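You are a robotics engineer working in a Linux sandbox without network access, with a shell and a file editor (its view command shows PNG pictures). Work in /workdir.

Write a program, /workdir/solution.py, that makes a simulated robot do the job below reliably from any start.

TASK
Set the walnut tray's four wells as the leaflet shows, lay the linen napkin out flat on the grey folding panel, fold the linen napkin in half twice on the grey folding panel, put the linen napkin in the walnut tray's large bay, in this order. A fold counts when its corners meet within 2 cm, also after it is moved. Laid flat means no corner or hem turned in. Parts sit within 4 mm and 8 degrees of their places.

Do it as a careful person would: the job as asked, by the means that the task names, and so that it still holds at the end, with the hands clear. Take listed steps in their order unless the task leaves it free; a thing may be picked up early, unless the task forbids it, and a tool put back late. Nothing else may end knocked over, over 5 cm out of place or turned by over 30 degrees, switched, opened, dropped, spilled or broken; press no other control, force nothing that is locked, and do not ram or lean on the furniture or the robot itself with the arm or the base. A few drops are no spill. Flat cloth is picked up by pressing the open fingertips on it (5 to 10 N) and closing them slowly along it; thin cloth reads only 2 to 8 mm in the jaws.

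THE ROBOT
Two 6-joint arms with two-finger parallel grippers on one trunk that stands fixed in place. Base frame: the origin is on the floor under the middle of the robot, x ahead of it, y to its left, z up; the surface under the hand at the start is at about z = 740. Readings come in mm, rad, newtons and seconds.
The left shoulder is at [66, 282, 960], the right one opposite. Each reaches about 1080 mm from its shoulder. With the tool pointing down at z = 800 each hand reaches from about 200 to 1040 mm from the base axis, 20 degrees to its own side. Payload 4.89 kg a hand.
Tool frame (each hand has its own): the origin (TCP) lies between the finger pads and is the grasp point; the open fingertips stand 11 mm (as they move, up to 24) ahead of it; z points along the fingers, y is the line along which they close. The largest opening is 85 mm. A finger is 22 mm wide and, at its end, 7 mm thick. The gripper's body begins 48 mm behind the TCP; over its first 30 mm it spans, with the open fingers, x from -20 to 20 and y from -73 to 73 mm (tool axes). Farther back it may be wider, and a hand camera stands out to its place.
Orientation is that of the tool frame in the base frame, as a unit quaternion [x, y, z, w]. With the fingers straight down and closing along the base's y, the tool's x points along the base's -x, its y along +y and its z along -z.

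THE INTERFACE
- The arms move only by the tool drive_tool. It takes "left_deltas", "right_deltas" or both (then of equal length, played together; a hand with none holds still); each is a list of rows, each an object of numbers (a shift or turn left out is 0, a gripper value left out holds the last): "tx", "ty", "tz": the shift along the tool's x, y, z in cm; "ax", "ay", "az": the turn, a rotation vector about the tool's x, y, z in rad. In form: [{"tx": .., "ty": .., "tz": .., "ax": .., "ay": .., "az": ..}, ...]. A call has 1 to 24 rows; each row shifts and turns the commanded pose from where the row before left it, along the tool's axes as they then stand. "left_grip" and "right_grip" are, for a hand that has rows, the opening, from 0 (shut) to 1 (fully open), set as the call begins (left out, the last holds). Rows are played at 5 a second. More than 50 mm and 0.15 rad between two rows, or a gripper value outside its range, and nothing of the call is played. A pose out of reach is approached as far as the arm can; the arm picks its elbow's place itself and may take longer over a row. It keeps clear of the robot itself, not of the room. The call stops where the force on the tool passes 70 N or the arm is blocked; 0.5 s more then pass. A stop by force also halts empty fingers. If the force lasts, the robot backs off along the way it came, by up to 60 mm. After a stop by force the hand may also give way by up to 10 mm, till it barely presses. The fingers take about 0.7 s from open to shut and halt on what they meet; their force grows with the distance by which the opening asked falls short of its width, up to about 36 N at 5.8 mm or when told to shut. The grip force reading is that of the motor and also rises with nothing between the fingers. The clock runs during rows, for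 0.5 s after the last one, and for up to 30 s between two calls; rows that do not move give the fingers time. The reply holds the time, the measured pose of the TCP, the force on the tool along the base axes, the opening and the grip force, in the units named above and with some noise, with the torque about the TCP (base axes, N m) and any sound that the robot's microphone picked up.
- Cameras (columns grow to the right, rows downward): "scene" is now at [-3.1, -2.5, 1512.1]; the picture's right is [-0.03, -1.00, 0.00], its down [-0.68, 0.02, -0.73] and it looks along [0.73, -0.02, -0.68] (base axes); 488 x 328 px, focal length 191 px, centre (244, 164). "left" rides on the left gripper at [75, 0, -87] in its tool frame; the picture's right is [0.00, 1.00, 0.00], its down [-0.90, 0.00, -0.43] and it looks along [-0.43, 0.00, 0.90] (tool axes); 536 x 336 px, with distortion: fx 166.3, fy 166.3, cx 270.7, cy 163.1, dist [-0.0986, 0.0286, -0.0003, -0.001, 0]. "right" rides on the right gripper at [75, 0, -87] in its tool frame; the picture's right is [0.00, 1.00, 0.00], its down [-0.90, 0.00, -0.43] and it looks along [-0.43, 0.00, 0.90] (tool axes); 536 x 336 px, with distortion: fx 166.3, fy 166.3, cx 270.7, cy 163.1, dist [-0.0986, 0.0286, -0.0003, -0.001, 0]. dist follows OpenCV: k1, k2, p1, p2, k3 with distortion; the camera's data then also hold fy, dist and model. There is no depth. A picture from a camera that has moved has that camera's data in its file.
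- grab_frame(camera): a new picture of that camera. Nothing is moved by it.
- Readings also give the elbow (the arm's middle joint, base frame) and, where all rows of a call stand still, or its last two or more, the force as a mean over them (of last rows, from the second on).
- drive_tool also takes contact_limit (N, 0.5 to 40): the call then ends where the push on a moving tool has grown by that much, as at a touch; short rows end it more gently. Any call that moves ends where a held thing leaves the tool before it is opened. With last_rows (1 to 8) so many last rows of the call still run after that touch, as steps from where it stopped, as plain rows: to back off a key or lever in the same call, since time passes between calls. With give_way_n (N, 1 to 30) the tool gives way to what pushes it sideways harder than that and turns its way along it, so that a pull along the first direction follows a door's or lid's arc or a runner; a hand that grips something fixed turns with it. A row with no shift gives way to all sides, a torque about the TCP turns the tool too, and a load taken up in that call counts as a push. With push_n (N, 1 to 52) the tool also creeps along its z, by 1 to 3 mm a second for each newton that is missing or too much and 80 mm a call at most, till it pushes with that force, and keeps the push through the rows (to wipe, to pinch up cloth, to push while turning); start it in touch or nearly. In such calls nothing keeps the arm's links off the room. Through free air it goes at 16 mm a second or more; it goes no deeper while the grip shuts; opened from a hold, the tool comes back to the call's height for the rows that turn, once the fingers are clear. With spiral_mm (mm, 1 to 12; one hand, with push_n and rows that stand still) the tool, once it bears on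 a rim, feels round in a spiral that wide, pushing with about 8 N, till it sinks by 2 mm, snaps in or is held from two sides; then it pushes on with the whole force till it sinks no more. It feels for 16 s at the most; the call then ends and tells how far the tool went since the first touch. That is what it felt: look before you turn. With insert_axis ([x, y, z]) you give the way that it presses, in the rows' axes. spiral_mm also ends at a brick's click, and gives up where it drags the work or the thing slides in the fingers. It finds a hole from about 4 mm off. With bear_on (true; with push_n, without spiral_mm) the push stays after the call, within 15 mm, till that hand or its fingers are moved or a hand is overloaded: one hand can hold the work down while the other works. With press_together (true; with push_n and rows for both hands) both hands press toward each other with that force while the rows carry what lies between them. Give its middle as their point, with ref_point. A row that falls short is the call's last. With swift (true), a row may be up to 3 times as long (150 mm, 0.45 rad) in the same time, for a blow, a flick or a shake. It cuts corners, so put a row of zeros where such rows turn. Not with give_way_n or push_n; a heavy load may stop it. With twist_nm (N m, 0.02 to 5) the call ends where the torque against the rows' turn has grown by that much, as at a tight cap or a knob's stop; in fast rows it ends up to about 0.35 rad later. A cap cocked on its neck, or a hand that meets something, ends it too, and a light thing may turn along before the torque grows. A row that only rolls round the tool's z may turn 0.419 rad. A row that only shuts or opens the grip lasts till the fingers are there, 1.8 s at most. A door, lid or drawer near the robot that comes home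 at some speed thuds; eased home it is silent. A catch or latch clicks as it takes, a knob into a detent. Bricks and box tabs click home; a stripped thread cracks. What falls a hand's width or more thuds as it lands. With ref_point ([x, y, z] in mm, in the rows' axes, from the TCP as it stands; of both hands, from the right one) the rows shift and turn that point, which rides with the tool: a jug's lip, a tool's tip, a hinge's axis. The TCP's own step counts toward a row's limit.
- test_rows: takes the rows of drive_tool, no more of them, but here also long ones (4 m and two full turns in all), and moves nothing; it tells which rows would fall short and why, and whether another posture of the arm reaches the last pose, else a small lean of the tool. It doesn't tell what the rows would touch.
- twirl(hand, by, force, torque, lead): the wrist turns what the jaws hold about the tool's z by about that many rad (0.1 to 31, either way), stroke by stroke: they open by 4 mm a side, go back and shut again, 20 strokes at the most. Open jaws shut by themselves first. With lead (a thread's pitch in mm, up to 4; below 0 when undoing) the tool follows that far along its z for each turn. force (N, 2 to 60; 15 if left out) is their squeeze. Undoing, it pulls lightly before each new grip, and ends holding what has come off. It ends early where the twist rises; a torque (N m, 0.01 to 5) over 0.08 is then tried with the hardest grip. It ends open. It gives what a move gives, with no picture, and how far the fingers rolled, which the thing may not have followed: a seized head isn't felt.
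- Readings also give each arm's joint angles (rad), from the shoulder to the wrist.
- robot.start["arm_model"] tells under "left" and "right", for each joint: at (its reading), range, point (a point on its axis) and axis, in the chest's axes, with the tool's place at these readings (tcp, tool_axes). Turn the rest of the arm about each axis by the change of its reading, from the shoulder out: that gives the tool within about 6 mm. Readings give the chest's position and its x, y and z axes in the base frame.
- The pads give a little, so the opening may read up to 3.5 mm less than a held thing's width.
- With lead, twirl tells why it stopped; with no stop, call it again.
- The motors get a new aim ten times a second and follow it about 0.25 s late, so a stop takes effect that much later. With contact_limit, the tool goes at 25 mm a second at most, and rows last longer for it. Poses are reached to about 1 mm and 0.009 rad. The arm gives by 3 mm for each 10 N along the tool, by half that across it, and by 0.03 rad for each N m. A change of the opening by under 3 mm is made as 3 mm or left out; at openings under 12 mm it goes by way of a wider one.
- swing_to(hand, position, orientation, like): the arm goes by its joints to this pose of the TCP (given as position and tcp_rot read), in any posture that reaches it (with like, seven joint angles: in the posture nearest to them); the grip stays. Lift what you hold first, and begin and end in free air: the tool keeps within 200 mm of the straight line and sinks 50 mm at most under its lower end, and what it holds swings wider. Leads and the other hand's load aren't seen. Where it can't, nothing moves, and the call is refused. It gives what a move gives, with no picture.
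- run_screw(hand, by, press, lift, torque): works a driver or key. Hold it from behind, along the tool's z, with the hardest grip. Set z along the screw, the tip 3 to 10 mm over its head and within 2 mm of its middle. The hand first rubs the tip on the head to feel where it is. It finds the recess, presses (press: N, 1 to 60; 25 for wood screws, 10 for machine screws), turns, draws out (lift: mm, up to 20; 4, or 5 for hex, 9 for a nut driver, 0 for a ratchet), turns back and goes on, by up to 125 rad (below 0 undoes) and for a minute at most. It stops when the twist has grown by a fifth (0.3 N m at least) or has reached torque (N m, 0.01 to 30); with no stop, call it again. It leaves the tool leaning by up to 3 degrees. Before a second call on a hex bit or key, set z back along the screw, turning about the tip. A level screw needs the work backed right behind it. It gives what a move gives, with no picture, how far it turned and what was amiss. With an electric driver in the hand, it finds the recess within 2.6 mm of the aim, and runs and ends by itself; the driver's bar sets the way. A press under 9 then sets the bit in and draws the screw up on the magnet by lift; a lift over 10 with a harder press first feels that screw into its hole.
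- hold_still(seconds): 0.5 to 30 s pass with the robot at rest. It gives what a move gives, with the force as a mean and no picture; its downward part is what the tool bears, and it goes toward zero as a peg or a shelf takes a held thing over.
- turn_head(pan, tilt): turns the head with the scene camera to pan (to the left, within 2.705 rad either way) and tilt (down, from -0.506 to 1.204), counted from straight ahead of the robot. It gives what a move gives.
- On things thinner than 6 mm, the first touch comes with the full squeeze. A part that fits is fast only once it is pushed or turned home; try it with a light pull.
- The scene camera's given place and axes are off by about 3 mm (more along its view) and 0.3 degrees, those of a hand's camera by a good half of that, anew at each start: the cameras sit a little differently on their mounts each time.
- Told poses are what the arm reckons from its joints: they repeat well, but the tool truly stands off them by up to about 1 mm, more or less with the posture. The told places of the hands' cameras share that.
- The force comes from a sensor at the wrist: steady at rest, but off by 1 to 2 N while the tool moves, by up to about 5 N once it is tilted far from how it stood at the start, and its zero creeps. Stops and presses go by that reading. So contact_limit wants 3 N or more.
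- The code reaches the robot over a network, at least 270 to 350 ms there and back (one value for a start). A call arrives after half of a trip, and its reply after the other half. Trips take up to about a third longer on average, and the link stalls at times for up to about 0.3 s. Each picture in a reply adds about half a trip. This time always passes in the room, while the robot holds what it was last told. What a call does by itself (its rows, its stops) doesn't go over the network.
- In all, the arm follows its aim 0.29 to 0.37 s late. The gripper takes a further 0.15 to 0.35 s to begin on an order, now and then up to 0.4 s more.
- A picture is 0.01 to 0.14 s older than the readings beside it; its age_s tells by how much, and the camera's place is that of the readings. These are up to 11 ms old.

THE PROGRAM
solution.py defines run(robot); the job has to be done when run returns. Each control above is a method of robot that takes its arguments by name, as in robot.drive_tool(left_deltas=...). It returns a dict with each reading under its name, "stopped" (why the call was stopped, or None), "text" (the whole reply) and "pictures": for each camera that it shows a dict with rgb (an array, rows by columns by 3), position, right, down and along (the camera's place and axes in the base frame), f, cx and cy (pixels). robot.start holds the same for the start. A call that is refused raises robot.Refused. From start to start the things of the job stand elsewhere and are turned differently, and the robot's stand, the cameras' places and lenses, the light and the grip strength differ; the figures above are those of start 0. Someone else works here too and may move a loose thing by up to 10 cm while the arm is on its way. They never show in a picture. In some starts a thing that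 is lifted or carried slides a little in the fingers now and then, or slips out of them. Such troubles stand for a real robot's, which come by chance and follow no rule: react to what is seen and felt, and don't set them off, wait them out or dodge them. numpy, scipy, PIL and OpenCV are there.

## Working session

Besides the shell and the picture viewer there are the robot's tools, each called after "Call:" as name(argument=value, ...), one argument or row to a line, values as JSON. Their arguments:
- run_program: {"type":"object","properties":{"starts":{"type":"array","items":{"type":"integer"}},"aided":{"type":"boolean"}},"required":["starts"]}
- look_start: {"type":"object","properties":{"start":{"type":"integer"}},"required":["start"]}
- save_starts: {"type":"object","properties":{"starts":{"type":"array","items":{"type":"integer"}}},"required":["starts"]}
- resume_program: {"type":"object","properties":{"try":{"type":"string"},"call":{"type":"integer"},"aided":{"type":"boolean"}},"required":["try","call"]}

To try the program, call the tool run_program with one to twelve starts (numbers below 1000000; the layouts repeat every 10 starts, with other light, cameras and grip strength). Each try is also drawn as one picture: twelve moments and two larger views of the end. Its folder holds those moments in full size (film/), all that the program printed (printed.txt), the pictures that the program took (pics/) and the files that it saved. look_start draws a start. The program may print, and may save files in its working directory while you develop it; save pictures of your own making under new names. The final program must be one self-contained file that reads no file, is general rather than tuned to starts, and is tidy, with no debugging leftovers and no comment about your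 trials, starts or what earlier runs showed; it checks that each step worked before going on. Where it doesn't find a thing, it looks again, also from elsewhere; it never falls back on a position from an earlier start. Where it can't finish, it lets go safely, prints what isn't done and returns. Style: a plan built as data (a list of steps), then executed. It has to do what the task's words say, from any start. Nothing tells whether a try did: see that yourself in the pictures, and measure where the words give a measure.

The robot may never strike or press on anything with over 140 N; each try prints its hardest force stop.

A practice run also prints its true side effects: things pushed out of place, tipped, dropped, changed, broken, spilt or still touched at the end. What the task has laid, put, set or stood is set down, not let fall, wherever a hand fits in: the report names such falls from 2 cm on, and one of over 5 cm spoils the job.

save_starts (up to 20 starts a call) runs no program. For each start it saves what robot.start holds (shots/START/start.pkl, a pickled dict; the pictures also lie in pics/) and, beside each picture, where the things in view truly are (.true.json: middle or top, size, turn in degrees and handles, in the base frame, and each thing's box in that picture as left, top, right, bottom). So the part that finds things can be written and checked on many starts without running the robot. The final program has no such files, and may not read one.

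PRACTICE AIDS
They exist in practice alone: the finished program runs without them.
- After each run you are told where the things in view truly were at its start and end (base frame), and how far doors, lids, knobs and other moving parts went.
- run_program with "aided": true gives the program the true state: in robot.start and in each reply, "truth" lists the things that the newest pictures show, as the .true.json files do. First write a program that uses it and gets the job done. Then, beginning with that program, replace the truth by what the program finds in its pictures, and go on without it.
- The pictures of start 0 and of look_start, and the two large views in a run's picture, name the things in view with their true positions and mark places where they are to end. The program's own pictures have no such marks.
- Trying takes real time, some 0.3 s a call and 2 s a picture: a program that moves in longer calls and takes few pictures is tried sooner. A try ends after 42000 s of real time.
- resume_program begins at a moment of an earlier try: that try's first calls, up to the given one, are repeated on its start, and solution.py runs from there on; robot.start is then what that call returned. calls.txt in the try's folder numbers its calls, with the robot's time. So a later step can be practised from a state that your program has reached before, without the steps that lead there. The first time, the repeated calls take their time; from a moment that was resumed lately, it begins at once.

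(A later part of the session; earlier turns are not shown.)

View /workdir/tmp/a.png

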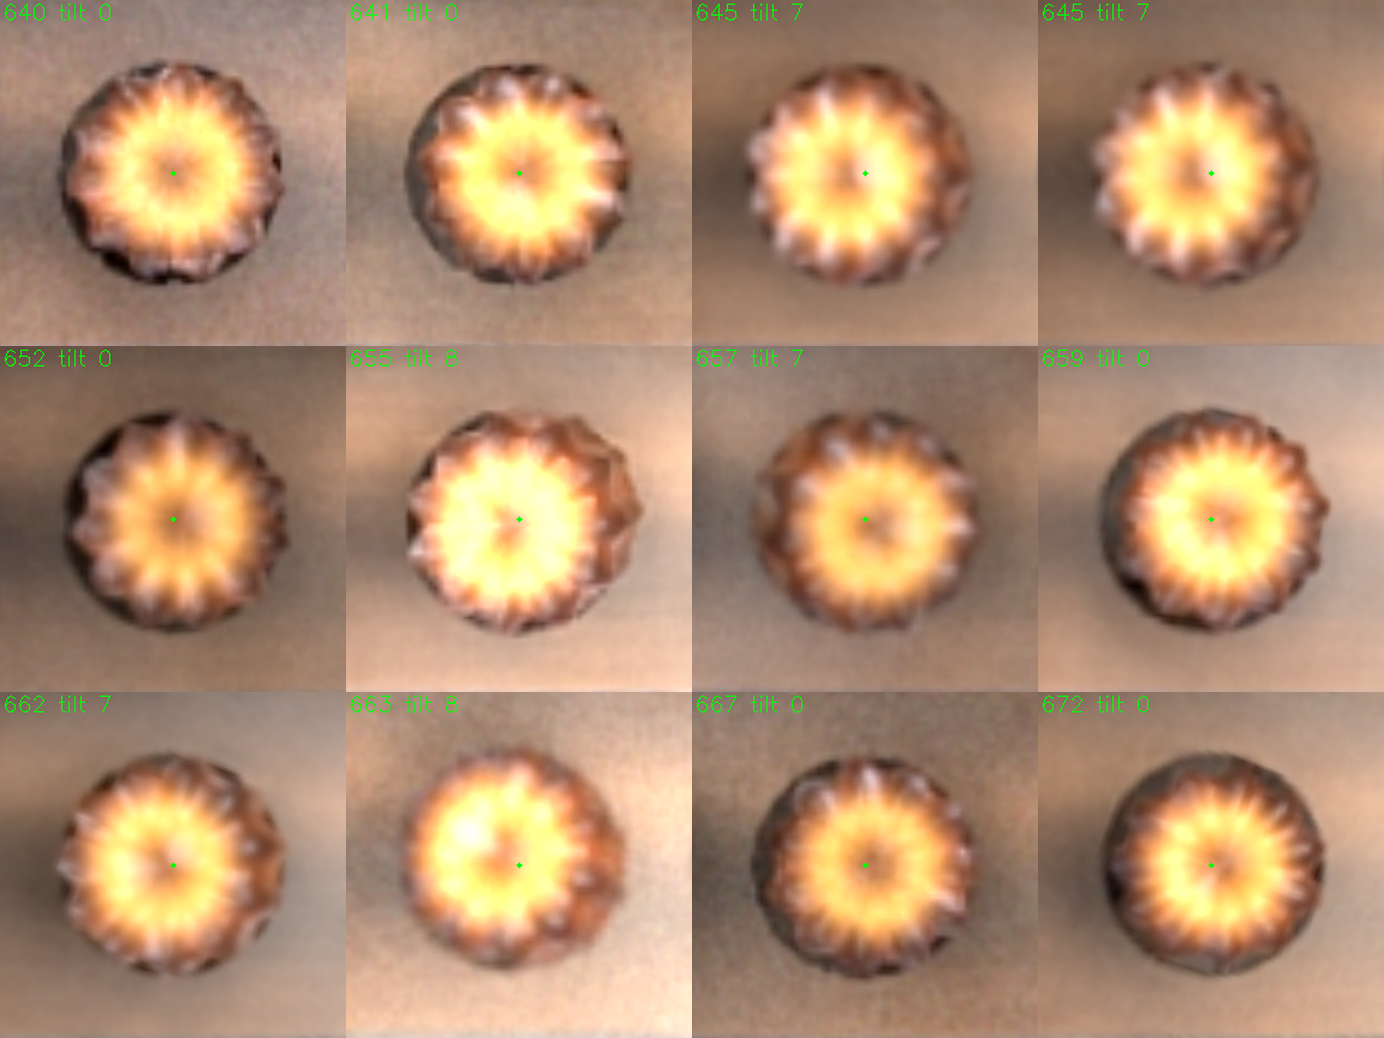

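```bash
cd /workdir && wc -l src/*.py && cat src/c_serve.py
```

```text
  276 src/a_core.py
  345 src/b_see.py
  432 src/c_serve.py
  460 src/d_napkin.py
   48 src/e_main.py
 1561 total


# ---------------------------------------------------------------- the table as last seen

SURVEY_SPOTS = {LEFT: [(705.0, 200.0), (700.0, 400.0), (700.0, 0.0), (850.0, 300.0)],
                RIGHT: [(750.0, -440.0), (700.0, -150.0), (700.0, -650.0), (850.0, -350.0)]}


def other(hand):
    return LEFT if hand == RIGHT else RIGHT


class Table:
    """What is known of the things on the table."""

    def __init__(self, rig):
        self.rig = rig
        self.panel = self.edge = self.tray = self.napkin = None
        self.tray_slid_by = np.zeros(2)
        self.places = {}
        self.served = []

    def overviews(self, *hands):
        """Views from high above, one place after the other."""
        for spots in zip(*(SURVEY_SPOTS[hand] for hand in hands)):
            for hand, xy in zip(hands, spots):
                self.make_way(hand, xy)
                yield self.rig.look_down(hand, np.array(xy), 1135.0)

    def make_way(self, hand, xy):
        if gap(self.rig.pose(other(hand)).at, xy) < 450.0:
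            self.rig.rest(other(hand))

    def note(self, view):
        """Take down the loose desserts and the napkin that an overview shows."""
        for dessert in DESSERTS:
            xy = None if dessert in self.served else spot(view, dessert)
            if xy is not None and gap(xy, view.origin) < 420.0:
                self.places[dessert] = xy
        cloth = find_cloth(view, *WORKTOP, TABLE + 8.0)
        if cloth is not None and cloth.area > (self.napkin.area if self.napkin else 0.12 * NAPKIN ** 2):
            self.napkin = cloth

    def seek(self, dessert):
        self.places.pop(dessert, None)
        for view in self.overviews(LEFT, RIGHT):
            self.note(view)
            if dessert in self.places:
                return
        raise Trouble(f"the {dessert.name} is nowhere seen standing")

    def seek_napkin(self):
        self.napkin = None
        for view in self.overviews(LEFT, RIGHT):
            self.note(view)
            if self.napkin is not None:
                return
        raise Trouble("the napkin is nowhere seen")

    def seek_tray(self):
        for view in self.overviews(RIGHT):
            tray = find_tray(view, like=self.tray if self.served else None)
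            if tray is not None and tray.outline_fit(view, 3.0) > 0.15:
                self.set_tray(tray)
                return
        raise Trouble("the tray is nowhere seen")

    def set_tray(self, tray):
        for dessert in self.served:
            self.places[dessert] = tray.place(self.tray.local(self.places[dessert]))
        self.tray = tray

    def free_wells(self, *beside):
        taken = [*(self.places[dessert] for dessert in self.served), *beside]
        return [well for well, xy in enumerate(self.tray.place(Tray.WELLS)) if all(gap(xy, t) > 45.0 for t in taken)]

    def look_at_wells(self):
        view = self.rig.look_down(RIGHT, self.tray.place(Tray.WELLS.mean(axis=0)), 935.0, yaw=0.0)
        self.set_tray(self.tray.fitted(view, self.free_wells()))

    def obstacles(self, beside=None):
        """Rows of x, y, radius and top for what stands on the table."""
        rows = [(*xy, 8.0, TABLE + 25.0) for xy in self.napkin.outline[::12]] if self.napkin else []
        for dessert, xy in self.places.items():
            if dessert is not beside:
                stacked = dessert in self.served and dessert is RASPBERRY
                rows.append((*xy, dessert.width / 2 + 1.0, Tray.FLOOR + dessert.height * (2 if stacked else 1)))
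        return np.array(rows).reshape(-1, 4)

    def tray_reach(self):
        """The y of the tray's leftmost corner."""
        return self.tray.corners()[:, 1].max()


def survey(table):
    """Find the panel, the tray and the desserts, and how the right hand's camera sits on its mount."""
    rig, views = table.rig, []
    rig.travel({hand: vantage(hand, np.array(SURVEY_SPOTS[hand][0]), 1135.0) for hand in HANDS})
    for view in table.overviews(LEFT, RIGHT):
        views.append(view)
        table.note(view)
        table.panel = find_panel(views)
        if len(views) > 1 and table.panel is not None and len(table.places) == len(DESSERTS):
            break
    if table.panel is None:
        raise Trouble("the panel is nowhere seen")
    table.seek_tray()
    shots = []
    for yaw in (85.0, -85.0):
        rig.travel({RIGHT: vantage(RIGHT, table.tray.place(Tray.WELLS.mean(axis=0)), 935.0, yaw)}, clear=845.0)
        shots.append((rig.picture(RIGHT), rig.pose(RIGHT)))
    error = mount_error(shots, table.tray)
    if np.linalg.norm(error) < 10.0:
        rig.mount_error[RIGHT] = error
    table.set_tray(table.tray.fitted(View(shots[-1][0], shots[-1][1].axes @ rig.mount_error[RIGHT]), range(4)))


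# ---------------------------------------------------------------- room for the napkin

PANEL_MARGIN, TRAY_MARGIN = 12.0, 22.0
TRAY_MAY_SHIFT = 42.0


def rim_hold(tray, uv, yaw, lean):
    axes = tool_axes(tray.turn + yaw, lean)
    tips = point(tray.place(uv), Tray.FLOOR + 2.0 + 11.0 * abs(axes[2, 0]))
    return Pose(tips - finger_length(10.0) * axes[:, 2], axes)


def best_rim_hold(table, shift):
    """The hold on the rim that leaves the hand room and leads the tray by that shift with the least twist."""
    tray, obstacles, options = table.tray, table.obstacles(), []
    holds = [((side * 123.0, v), yaw) for side in (-1, 1) for v in range(-50, 126, 25) for yaw in (90, -90)]
    holds += [((u, 149.0), yaw) for u in range(-100, 101, 25) for yaw in (0, 180)]
    for (uv, yaw), lean in itertools.product(holds, range(-24, 25, 8)):
        xy, pose = tray.place(uv), rim_hold(tray, uv, yaw, lean)
        hand_radius = 10.0 + (obstacles[:, 3] - Tray.RIM) * (1.3 + abs(lean) / 20.0)
        roomy = np.all(np.linalg.norm(obstacles[:, :2] - xy, axis=1) > obstacles[:, 2] + hand_radius)
        if roomy and pose.at[0] < FARTHEST and can_hold(RIGHT, pose) and can_hold(RIGHT, shifted(pose, shift)):
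            options.append((abs(across(xy - tray[:2]) @ unit(shift)) + 2.0 * abs(lean), pose))
    if not options:
        raise Trouble("the tray's rim is out of reach")
    return min(options, key=lambda option: option[0])[1]


def slide_tray(table, shift):
    """Lead the tray by its rim, and see where that has brought it."""
    rig, before, taken = table.rig, table.tray, False
    hold = best_rim_hold(table, shift)
    table.make_way(RIGHT, hold.at)
    rig.travel({RIGHT: raised(hold, 20.0)}, clear=845.0, grip=26.0)
    if before.shows_in(rig.view(RIGHT)) and not rig.move(RIGHT, hold, step=8.0, contact_limit=8.0):
        rig.stay([RIGHT], 4, grip=0.0)
        taken = rig.opening(RIGHT) > 5.0
        if taken:
            rig.move(RIGHT, shifted(hold, shift), step=5.0, contact_limit=30.0)
        rig.stay([RIGHT], 1, grip=26.0)
    table.seek_tray()
    table.look_at_wells()
    if taken:
        table.tray_slid_by += np.subtract(table.tray[:2], before[:2])


def make_room(table):
    """Slide the tray aside where it lies on the part of the panel that the napkin needs."""
    for _ in range(4):
        lacking = PANEL_MARGIN + NAPKIN + TRAY_MARGIN - (table.panel[1][1] - table.tray_reach())
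        if lacking < 8.0:
            return
        slide_tray(table, np.array([0.0, -lacking]))
    raise Trouble("the tray stays in the napkin's way")


def put_tray_back(table):
    """Undo the tray's shift, unless it was a small one."""
    for _ in range(4):
        if np.linalg.norm(table.tray_slid_by) < TRAY_MAY_SHIFT:
            return
        slide_tray(table, -table.tray_slid_by)
    raise Trouble("the tray stays out of its place")


# ---------------------------------------------------------------- the desserts

LIGHTEST_HOLD = 0.35
Sighting = namedtuple("Sighting", "xy foot askew")
Held = namedtuple("Held", "hand dessert height yaw lean")


def hold_pose(dessert, xy, foot, yaw, lean):
    """The pose in which the hand holds a dessert that stands at xy with its foot at that height."""
    axes = tool_axes(yaw, lean)
    lowest = finger_length(dessert.width) * -axes[2, 2] + 11.0 * abs(axes[2, 0])
    return Pose(point(xy, foot + dessert.tips + lowest), axes)


def clearance(xy, yaw, reach, obstacles):
    """The room between each obstacle and fingers that stand out by reach to both sides of xy."""
    side, apart = across(toward(yaw)), obstacles[:, :2] - xy
    beside = apart - np.clip(apart @ side, -reach, reach)[:, None] * side
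    return np.linalg.norm(beside, axis=1) - obstacles[:, 2] - 13.0


def roomiest_yaw(table, hand, dessert, xy, lean, liked):
    """The yaw near the liked one in which the open fingers have room round the dessert, or None."""
    obstacles = table.obstacles(beside=dessert)
    scores = {yaw: np.min(clearance(xy, yaw, dessert.width / 2 + 22.0, obstacles), initial=20.0)
              - 0.04 * abs(wrapped(yaw - liked))
              for yaw in liked + np.arange(-180.0, 180.0, 10.0)
              if can_hold(hand, hold_pose(dessert, xy, TABLE, yaw, lean))}
    return max(scores, key=scores.get, default=None)


def well_approach(tray, dessert, well):
    """The yaw and lean for setting a dessert into a well, the fingers as near crosswise to the row as can be."""
    options = [(2.0 * abs(lean) + abs(skew) + 0.02 * abs(wrapped(yaw)), wrapped(yaw), lean)
               for way, skew, lean in itertools.product((0, 180), range(-45, 46, 15), range(-28, 29, 4))
               for yaw in [tray.turn + way + skew]
               if can_hold(RIGHT, hold_pose(dessert, tray.place(Tray.WELLS[well]), Tray.FLOOR, yaw, lean))]
    if not options:
        raise Trouble("the well is out of reach")
    return min(options)[1:]


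def sight(table, hand, dessert, yaw):
    """Look at a dessert from straight above. None if it is gone from there or the hand is too short."""
    for _ in range(3):
        table.make_way(hand, table.places[dessert])
        view = table.rig.look_down(hand, table.places[dessert], 935.0, yaw)
        xy = spot(view, dessert, near=table.places[dessert])
        if xy is None:
            table.seek(dessert)
            return None
        table.places[dessert] = xy
        if gap(xy, view.origin) < 18.0:
            if np.all(abs(table.tray.local(xy)) < Tray.HALF + dessert.width / 2):
                foot, askew = Tray.FLOOR + 2.0, True
                if PISTACHIO in table.served and gap(xy, table.places[PISTACHIO]) < 25.0:
                    foot = Tray.FLOOR + PISTACHIO.height
            else:
                share = slate_share(view, xy, dessert, table.panel)
                foot, askew = TABLE + 5.0 * min(share / 0.6, 1.0), 0.1 < share < 0.4
            table.places[dessert] = middle(view, dessert, xy, foot)
            return Sighting(table.places[dessert], foot, askew)
    return None


def pick_up(table, hand, dessert, seen, yaw, lean, seen_twice):
    """Close the fingers gently round the dessert. None if it is missed, or if a last look shows it elsewhere."""
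    rig, pose = table.rig, hold_pose(dessert, seen.xy, seen.foot, yaw, lean)
    over = raised(pose, dessert.height - dessert.tips + 10.0)
    rig.travel({hand: over}, clear=848.0, grip=dessert.width + 20.0)
    xy = spot(rig.view(hand), dessert, seen.foot, near=seen.xy)
    if xy is not None and gap(xy, seen.xy) > 15.0 and not seen_twice:
        table.places[dessert] = xy
        return None
    if not rig.move(hand, pose, step=8.0, contact_limit=6.0):
        for grip in dessert.grips:
            for opening in (dessert.grips[0] + 4.0, grip, None):
                rig.stay([hand], 1, grip=opening)
            if rig.squeeze(hand) >= dessert.hold:
                break
        if rig.squeeze(hand) > LIGHTEST_HOLD:
            return Held(hand, dessert, rig.pose(hand).at[2] - seen.foot, yaw, lean)
    rig.stay([hand], 2, grip=dessert.width + 20.0)
    rig.move(hand, over, step=20.0)
    return None


def carrying_heights(table, dessert, places, yaws):
    """How high the foot of a dessert is carried along a route.

    It keeps low over free ground, so that it cannot slide far in the fingers, and clears all else by more than that.
    """
    obstacles, heights = table.obstacles(beside=dessert), []
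    for xy, yaw in zip(places, yaws):
        touched = ((clearance(xy, yaw, dessert.width / 2 + 12.0, obstacles) < 4.0)
                   | (np.linalg.norm(obstacles[:, :2] - xy, axis=1) < obstacles[:, 2] + dessert.width / 2 + 7.0))
        over_tray = np.all(abs(table.tray.local(xy)) < Tray.HALF + 50.0)
        heights.append(np.max(obstacles[touched, 3] + 20.0, initial=Tray.RIM + 20.0 if over_tray else TABLE + 17.0))
    steps = abs(np.subtract.outer(range(len(places)), range(len(places))))
    return np.max(ndimage.maximum_filter1d(heights, 3, mode="nearest") - 15.0 * steps, axis=1)


def carry(table, held, goal, yaw):
    """Carry a dessert to goal, turning it to yaw, by the straight or bowed route on which it stays lowest."""
    rig, hand = table.rig, held.hand
    start = rig.pose(hand)
    rolls = [posture(hand, pose)[1] for pose in (start, Pose(point(goal, start.at[2]), tool_axes(yaw, held.lean)))]
    turn = wrapped(yaw - held.yaw)
    turn -= 360.0 * round((turn - rolls[1] + rolls[0]) / 360.0)
    shares = np.linspace(0.0, 1.0, 2 + int(max(gap(start.at, goal) / 20.0, abs(turn) / 8.0)))
    way, yaws = goal - start.at[:2], held.yaw + shares * turn
    bounds = np.array([start.at[:2], goal, table.panel[0], table.panel[1] - (150.0, 0.0)])
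    routes = []
    for bow in np.linspace(-0.35, 0.35, 15):
        places = start.at[:2] + np.outer(shares, way) + np.outer(bow * np.sin(math.pi * shares), across(way))
        places = np.clip(places, bounds.min(axis=0), bounds.max(axis=0))
        heights = carrying_heights(table, held.dessert, places, yaws)
        poses = [Pose(point(xy, z + held.height), tool_axes(angle, held.lean))
                 for xy, z, angle in zip(places, heights, yaws)]
        routes.append((sum(not reaches(hand, pose) for pose in poses), heights.mean() + 15.0 * abs(bow), poses))
    stop = rig.move(hand, *min(routes, key=lambda route: route[:2])[2], step=32.0,
                    holds=lambda: rig.squeeze(hand) > LIGHTEST_HOLD)
    table.places[held.dessert] = rig.pose(hand).at[:2]
    return None if stop else held._replace(yaw=yaw)


def let_go(table, hand, dessert):
    rig = table.rig
    rig.stay([hand], 2, grip=dessert.width + 12.0)
    rig.move(hand, at_height(rig.pose(hand), max(rig.pose(hand).at[2], 848.0)), step=25.0)


def set_down(table, held, xy, foot):
    """Lower a dessert till it stands and let go. Gives by how much it came to rest too high."""
    rig, hand = table.rig, held.hand
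    pose = Pose(point(xy, foot + held.height), tool_axes(held.yaw, held.lean))
    deepest = -6.0 if rig.squeeze(hand) > 10.0 else 0.3
    for height, step in ((12.0, 15.0), (7.0, 3.0), (deepest, 1.2)):
        if rig.move(hand, raised(pose, height), step=step, contact_limit=3.5,
                    holds=lambda: rig.squeeze(hand) > LIGHTEST_HOLD):
            break
    too_high = rig.pose(hand).at[2] - pose.at[2]
    table.places[held.dessert] = np.array(xy)
    let_go(table, hand, held.dessert)
    return too_high


def free_spot(table, hand, dessert):
    """A clear place on the panel that both hands reach."""
    spots = [np.array([x, table.panel[1][1] - inset]) for x in (740.0, 680.0, 780.0) for inset in range(80, 300, 40)]
    obstacles = table.obstacles(beside=dessert)

    def worth(xy):
        room = np.min(np.linalg.norm(obstacles[:, :2] - xy, axis=1) - obstacles[:, 2], initial=90.0)
        return min(room, np.max(abs(table.tray.local(xy)) - Tray.HALF)) - 0.05 * abs(xy[1] + 50.0)
    return max((xy for xy in spots if can_hold(hand, hold_pose(dessert, xy, TABLE, 0.0, 0.0))), key=worth)


def to_panel(table, held):
    """Stand a held dessert upright on the panel."""
    xy = free_spot(table, held.hand, held.dessert)
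    table.make_way(held.hand, xy)
    fits = [yaw for yaw in (held.yaw, 0.0) if can_hold(held.hand, hold_pose(held.dessert, xy, TABLE, yaw, held.lean))]
    carried = carry(table, held, xy, fits[0] if fits else 0.0)
    if carried:
        set_down(table, carried, xy, TABLE)
    else:
        let_go(table, held.hand, held.dessert)


def to_well(table, held, well, foot, yaw):
    """Set a held dessert into a well. Gives by how much it came to rest too high, or None if it did not get there."""
    xy, side = table.tray.place(Tray.WELLS[well]), across(toward(table.tray.turn))
    ways_in = [way for way in (xy + 70.0 * side, xy - 70.0 * side)
               if can_hold(RIGHT, hold_pose(held.dessert, way, foot, yaw, held.lean))]
    way_in = min(ways_in, key=lambda way: gap(way, table.places[held.dessert]), default=xy)
    carried = carry(table, held, way_in, yaw)
    if carried and not table.tray.shows_in(table.rig.view(RIGHT)):
        to_panel(table, carried)
        table.seek_tray()
        table.look_at_wells()
        return None
    carried = carried and carry(table, carried, xy, yaw)
    if not carried:
        let_go(table, RIGHT, held.dessert)
        return None
    return set_down(table, carried, xy, foot)


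def offset_from_well(table, dessert, well, foot):
    """How far the dessert is seen to stand off the middle of its well."""
    yaw, _ = well_approach(table.tray, dessert, well)
    view = table.rig.look_down(RIGHT, table.tray.place(Tray.WELLS[well]), 935.0, yaw)
    if not table.tray.shows_in(view):
        table.seek_tray()
        view = table.rig.look_down(RIGHT, table.tray.place(Tray.WELLS[well]), 935.0, yaw)
    xy = spot(view, dessert, foot, near=table.places[dessert])
    if xy is None:
        return math.inf
    table.set_tray(table.tray.fitted(view, table.free_wells(xy)))
    table.places[dessert] = middle(view, dessert, xy, foot)
    return gap(table.places[dessert], table.tray.place(Tray.WELLS[well]))


def footing(on):
    return Tray.FLOOR + (on.height if on else 0.0)


def serve(table, dessert, well, on=None):
    """Set a dessert into a well, or on the dessert in it. Where it cannot go straight, it goes by way of the panel."""
    doubts, seen = 0, None
    for _ in range(14):
        if dessert not in table.places:
            table.seek(dessert)
        yaw, lean = well_approach(table.tray, dessert, well)
        xy = table.places[dessert]
        direct = can_hold(RIGHT, hold_pose(dessert, xy + 25.0 * unit(xy - SHOULDER[RIGHT][:2]), TABLE, 0.0, 0.0))
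        hand = RIGHT if direct or xy[1] < -150.0 else LEFT
        liked = yaw if hand == RIGHT else 0.0
        before, seen = seen, sight(table, hand, dessert, liked)
        if seen is None:
            continue
        straight = hand == RIGHT and not seen.askew
        for grip_lean in ([lean] if straight else []) + [0.0, 8.0, 16.0, 24.0]:
            grip_yaw = roomiest_yaw(table, hand, dessert, seen.xy, grip_lean, liked)
            if grip_yaw is not None:
                break
        else:
            raise Trouble(f"the {dessert.name} is out of reach")
        held = pick_up(table, hand, dessert, seen, grip_yaw, grip_lean, before and gap(before.xy, seen.xy) < 4.0)
        if held and not (straight and grip_lean == lean):
            to_panel(table, held)
        elif held:
            too_high = to_well(table, held, well, footing(on), yaw)
            offset = math.inf if too_high is None else offset_from_well(table, dessert, well, footing(on))
            if offset < 2.8:
                doubts += 1
                if too_high < 2.5 and offset < dessert.play or doubts > 2:
                    table.served.append(dessert)
                    return
    raise Trouble(f"the {dessert.name} does not sit in its place")


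def look_over_wells(table, setting):
    """See that the uppermost dessert of each well still sits in its place, and set it anew if not."""
    table.rig.rest(LEFT)
    for dessert, well, on in {place[1]: place for place in setting}.values():
        if all(offset_from_well(table, dessert, well, footing(on)) > 4.0 for _ in range(2)):
            table.served.remove(dessert)
            serve(table, dessert, well, on)
```

```bash
cd /workdir && cat src/a_core.py
```

```text
"""Plate a cafe gourmand: desserts into the tray's wells, then a twice-folded napkin into its bay.

Lengths are in mm, angles in degrees, all in the robot's base frame.
"""
import contextlib
import itertools
import math
from collections import namedtuple

import cv2
import numpy as np
from scipy import ndimage, optimize
from scipy.spatial.transform import Rotation

LEFT, RIGHT = HANDS = ("left", "right")
TABLE = 740.0
UP = np.array([0.0, 0.0, 1.0])
FULLY_OPEN = 85.0
FARTHEST = 1000.0
CAMERA_ON_TOOL = np.array([75.0, 0.0, -87.0])
GRIPPER_COLOUR = np.array([1.01, 1.0, 1.04])
SHOULDER = {LEFT: np.array([60.0, 420.0, 960.0]), RIGHT: np.array([60.0, -420.0, 960.0])}
REST = {LEFT: (600.0, 400.0, 980.0), RIGHT: (600.0, -480.0, 980.0)}


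class Trouble(Exception):
    """A step did not work."""


# ---------------------------------------------------------------- geometry

Pose = namedtuple("Pose", "at axes")


def unit(v):
    return np.asarray(v, float) / np.linalg.norm(v)


def heading(v):
    return math.degrees(math.atan2(v[1], v[0]))


def toward(angle):
    return np.array([math.cos(math.radians(angle)), math.sin(math.radians(angle))])


def across(v):
    """The vector a quarter turn to the left of v."""
    return np.array([-v[1], v[0]])


def wrapped(angle):
    return (angle + 180.0) % 360.0 - 180.0


def gap(a, b):
    return float(np.linalg.norm(np.asarray(a, float)[:2] - np.asarray(b, float)[:2]))


def point(xy, z):
    """Points with the x and y of xy at the height z."""
    xy = np.asarray(xy, float)[..., :2]
    return np.concatenate([xy, np.broadcast_to(z, xy.shape[:-1])[..., None]], -1)


def tipped(axes, lean, to):
    """These tool axes with the fingers leaning by that much more toward the heading to."""
    return Rotation.from_rotvec(point(-across(toward(to)), 0.0) * math.radians(lean)).as_matrix() @ axes


def tool_axes(yaw, lean=0.0):
    """Fingers down and leaning toward yaw, the camera on the opposite side."""
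    return tipped(Rotation.from_euler("z", yaw, degrees=True).as_matrix() @ np.diag([-1.0, 1.0, -1.0]), lean, yaw)


def finger_length(opening):
    """How far the fingertips stand ahead of the TCP."""
    return 24.0 - 13.0 * (opening / FULLY_OPEN) ** 2.6


def posture(hand, pose):
    """The span from shoulder to wrist and the roll of the last joint that a pose asks for."""
    along = pose.axes[:, 2]
    wrist = pose.at - 242.0 * along - SHOULDER[hand]
    swing = math.degrees(math.asin(min(1.0, 134.0 / math.hypot(wrist[0], wrist[1]))))
    side = point(across(toward(heading(wrist) + (swing if hand == LEFT else -swing))), 0.0)
    link = unit(np.cross(along, side))
    ahead = -pose.axes[:, 0]
    roll = math.degrees(math.atan2(np.cross(link, ahead) @ -along, link @ ahead))
    return float(np.linalg.norm(wrist - side * (wrist @ side) - 100.0 * link)), roll


def reaches(hand, pose, span_limit=798.0):
    span, roll = posture(hand, pose)
    return span < span_limit and abs(roll) < 160.0


def can_hold(hand, pose):
    return reaches(hand, pose) and reaches(hand, raised(pose, 75.0))


def vantage(hand, xy, z, yaw=None):
    """A pose with the camera over xy, or short of it where the arm does not reach.

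    The hand faces ahead; given a yaw, it faces as near to that as lets it reach.
    """
    inward = unit(SHOULDER[hand][:2] - xy[:2])
    yaws = [0.0] if yaw is None else [yaw + turn for turn in sorted(range(-170, 181, 10), key=abs)]
    for short, axes in itertools.product(np.arange(0.0, 600.0, 15.0), map(tool_axes, yaws)):
        pose = Pose(point(xy[:2] + short * inward, z) - axes @ CAMERA_ON_TOOL, axes)
        if reaches(hand, pose) and pose.at[0] < FARTHEST:
            return pose
    raise Trouble("no place to look from")


def raised(pose, by):
    return Pose(pose.at + by * UP, pose.axes)


def shifted(pose, by):
    return Pose(pose.at + point(by, 0.0), pose.axes)


def advanced(pose, by):
    return Pose(pose.at + by * pose.axes[:, 2], pose.axes)


def at_height(pose, z):
    return Pose(point(pose.at, z), pose.axes)


# ---------------------------------------------------------------- the robot

def white_balanced(rgb):
    """A hand camera's picture without its colour cast, judged by the gripper's body at the lower edge."""
    middle = rgb.shape[1] // 2
    body = rgb[-45:-5, middle - 28:middle + 28].mean(axis=(0, 1)) / GRIPPER_COLOUR
    return rgb * np.clip((body[1] / body) ** 0.8, 0.8, 1.25).astype(np.float32)


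class View:
    """One picture with the camera that took it."""

    def __init__(self, picture, shift=(0.0, 0.0, 0.0)):
        self.rgb = white_balanced(np.asarray(picture["rgb"], np.float32))
        self.origin = np.array(picture["position"], float) + shift
        self.axes = np.array([picture["right"], picture["down"], picture["along"]], float)
        self.focal = np.array([picture["f"], picture.get("fy") or picture["f"]])
        self.centre = np.array([picture["cx"], picture["cy"]], float)
        self.dist = np.zeros(5) if picture.get("dist") is None else np.array(picture["dist"], float)

    def pixels(self, points):
        local = (np.asarray(points, float) - self.origin) @ self.axes.T
        x, y = np.moveaxis(local[..., :2] / np.maximum(local[..., 2:], 1e-3), -1, 0)
        r2 = np.minimum(x * x + y * y, 25.0)
        k1, k2, p1, p2, k3 = self.dist
        radial = 1 + r2 * (k1 + r2 * (k2 + r2 * k3))
        bent = np.stack([x * radial + 2 * p1 * x * y + p2 * (r2 + 2 * x * x),
                         y * radial + 2 * p2 * x * y + p1 * (r2 + 2 * y * y)], -1)
        return bent * self.focal + self.centre


class Rig:
    """The two arms and their cameras."""

    def __init__(self, robot):
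        self.robot = robot
        self.readings = robot.start
        self.mount_error = {hand: np.zeros(3) for hand in HANDS}

    def pose(self, hand):
        return Pose(np.array(self.readings[hand + "_position"], float),
                    Rotation.from_quat(self.readings[hand + "_tcp_rot"]).as_matrix())

    def poses(self, hands):
        return {hand: self.pose(hand) for hand in hands}

    def opening(self, hand):
        return self.readings[hand + "_opening"]

    def squeeze(self, hand):
        return self.readings[hand + "_gripper_force"]

    def force(self, hand):
        return np.array(self.readings[hand + "_contact_force"], float)

    def _play(self, rows, grip, how):
        """Play rows for one or both hands; gives the reason for a stop, or None."""
        count = len(next(iter(rows.values())))
        for first in range(0, count, 24):
            call = {hand + "_deltas": rows[hand][first:first + 24] for hand in rows}
            if grip is not None and first == 0:
                call.update({hand + "_grip": min(grip / FULLY_OPEN, 1.0) for hand in rows})
            self.readings = self.robot.drive_tool(**call, **how)
            if self.readings["stopped"]:
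                return self.readings["stopped"]
        return None

    @staticmethod
    def _turn(hand, start, end):
        """The turn between two poses, the way round that keeps the last joint within its range."""
        turn = Rotation.from_matrix(start.axes.T @ end.axes).as_rotvec()
        if abs(posture(hand, end)[1] - posture(hand, start)[1] + math.degrees(turn[2])) > 180.0:
            turn = turn - 2 * math.pi * unit(turn)
        return turn

    def _waypoints(self, stations, step):
        """Straight lines from where the hands are through the stations, cut into rows."""
        points = [self.poses(stations[0])]
        for station in stations:
            here = points[-1]
            turns = {hand: self._turn(hand, here[hand], station[hand]) for hand in here}
            count = math.ceil(max(max(np.linalg.norm(station[hand].at - here[hand].at) / step,
                                      np.linalg.norm(turns[hand]) / 0.145, 1.0) for hand in here))
            points += [{hand: Pose(at + share * (station[hand].at - at),
                                   axes @ Rotation.from_rotvec(share * turns[hand]).as_matrix())
                        for hand, (at, axes) in here.items()} for share in np.arange(1, count + 1) / count]
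        return points

    @staticmethod
    def _row(start, end):
        turn = Rotation.from_matrix(start.axes.T @ end.axes).as_rotvec()
        values = [*(start.axes.T @ (end.at - start.at) / 10.0), *turn]
        return dict(zip(("tx", "ty", "tz", "ax", "ay", "az"), map(float, values)))

    def follow(self, stations, step=45.0, grip=None, settle=0, holds=lambda: True, **how):
        """Go through stations, each a {hand: pose}, in rows of at most step mm. Gives the reason for a stop, or None.

        The robot also stops when something merely brushes off the fingers; the move then goes on if holds() says so.
        """
        for _ in range(5):
            points = self._waypoints(stations, step)
            rows = {hand: [self._row(a[hand], b[hand]) for a, b in zip(points, points[1:])] + [{}] * settle
                    for hand in points[0]}
            stop = self._play(rows, grip, how)
            if not stop or "left the tool" not in stop or not holds():
                break
            off = [sum(np.linalg.norm(list(self._row(self.pose(hand), pose).values()) * np.repeat([1.0, 10.0], 3))
                       for hand, pose in there.items()) for there in points[:-1]]
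            stations, step = points[int(np.argmin(off)) + 1:], step + 0.1
        return stop

    def move(self, hand, *poses, **how):
        return self.follow([{hand: pose} for pose in poses], **how)

    def stay(self, hands, rows, grip=None, **how):
        return self._play({hand: [{}] * rows for hand in hands}, grip, how)

    def travel(self, goals, clear=880.0, **how):
        """Take empty hands to {hand: pose}, crossing no lower than the height clear."""
        def lifted(poses):
            return {hand: at_height(pose, max(pose.at[2], clear)) for hand, pose in poses.items()}
        here = self.poses(goals)
        if min(pose.at[2] for pose in here.values()) < clear - 30.0:
            self.follow([lifted(here)])
        low = min(pose.at[2] for pose in goals.values()) < clear
        stop = self.follow([lifted(goals), goals] if low else [goals], **how)
        if stop:
            raise Trouble(f"the arm was stopped on its way: {stop}")

    def rest(self, *hands):
        away = {hand: Pose(np.array(REST[hand]), tool_axes(0.0)) for hand in hands
                if np.linalg.norm(self.pose(hand).at - REST[hand]) > 20.0}
        if away:
            self.travel(away, grip=FULLY_OPEN)

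    def picture(self, hand):
        return self.robot.grab_frame(camera=hand)["pictures"][hand]

    def view(self, hand):
        return View(self.picture(hand), self.pose(hand).axes @ self.mount_error[hand])

    def look_down(self, hand, xy, z, yaw=None):
        """Bring the hand's camera to the height z over xy, or as near to that as it gets, and take a view."""
        self.travel({hand: vantage(hand, xy, z, yaw)}, clear=min(z - 90.0, 880.0), grip=FULLY_OPEN)
        return self.view(hand)
```

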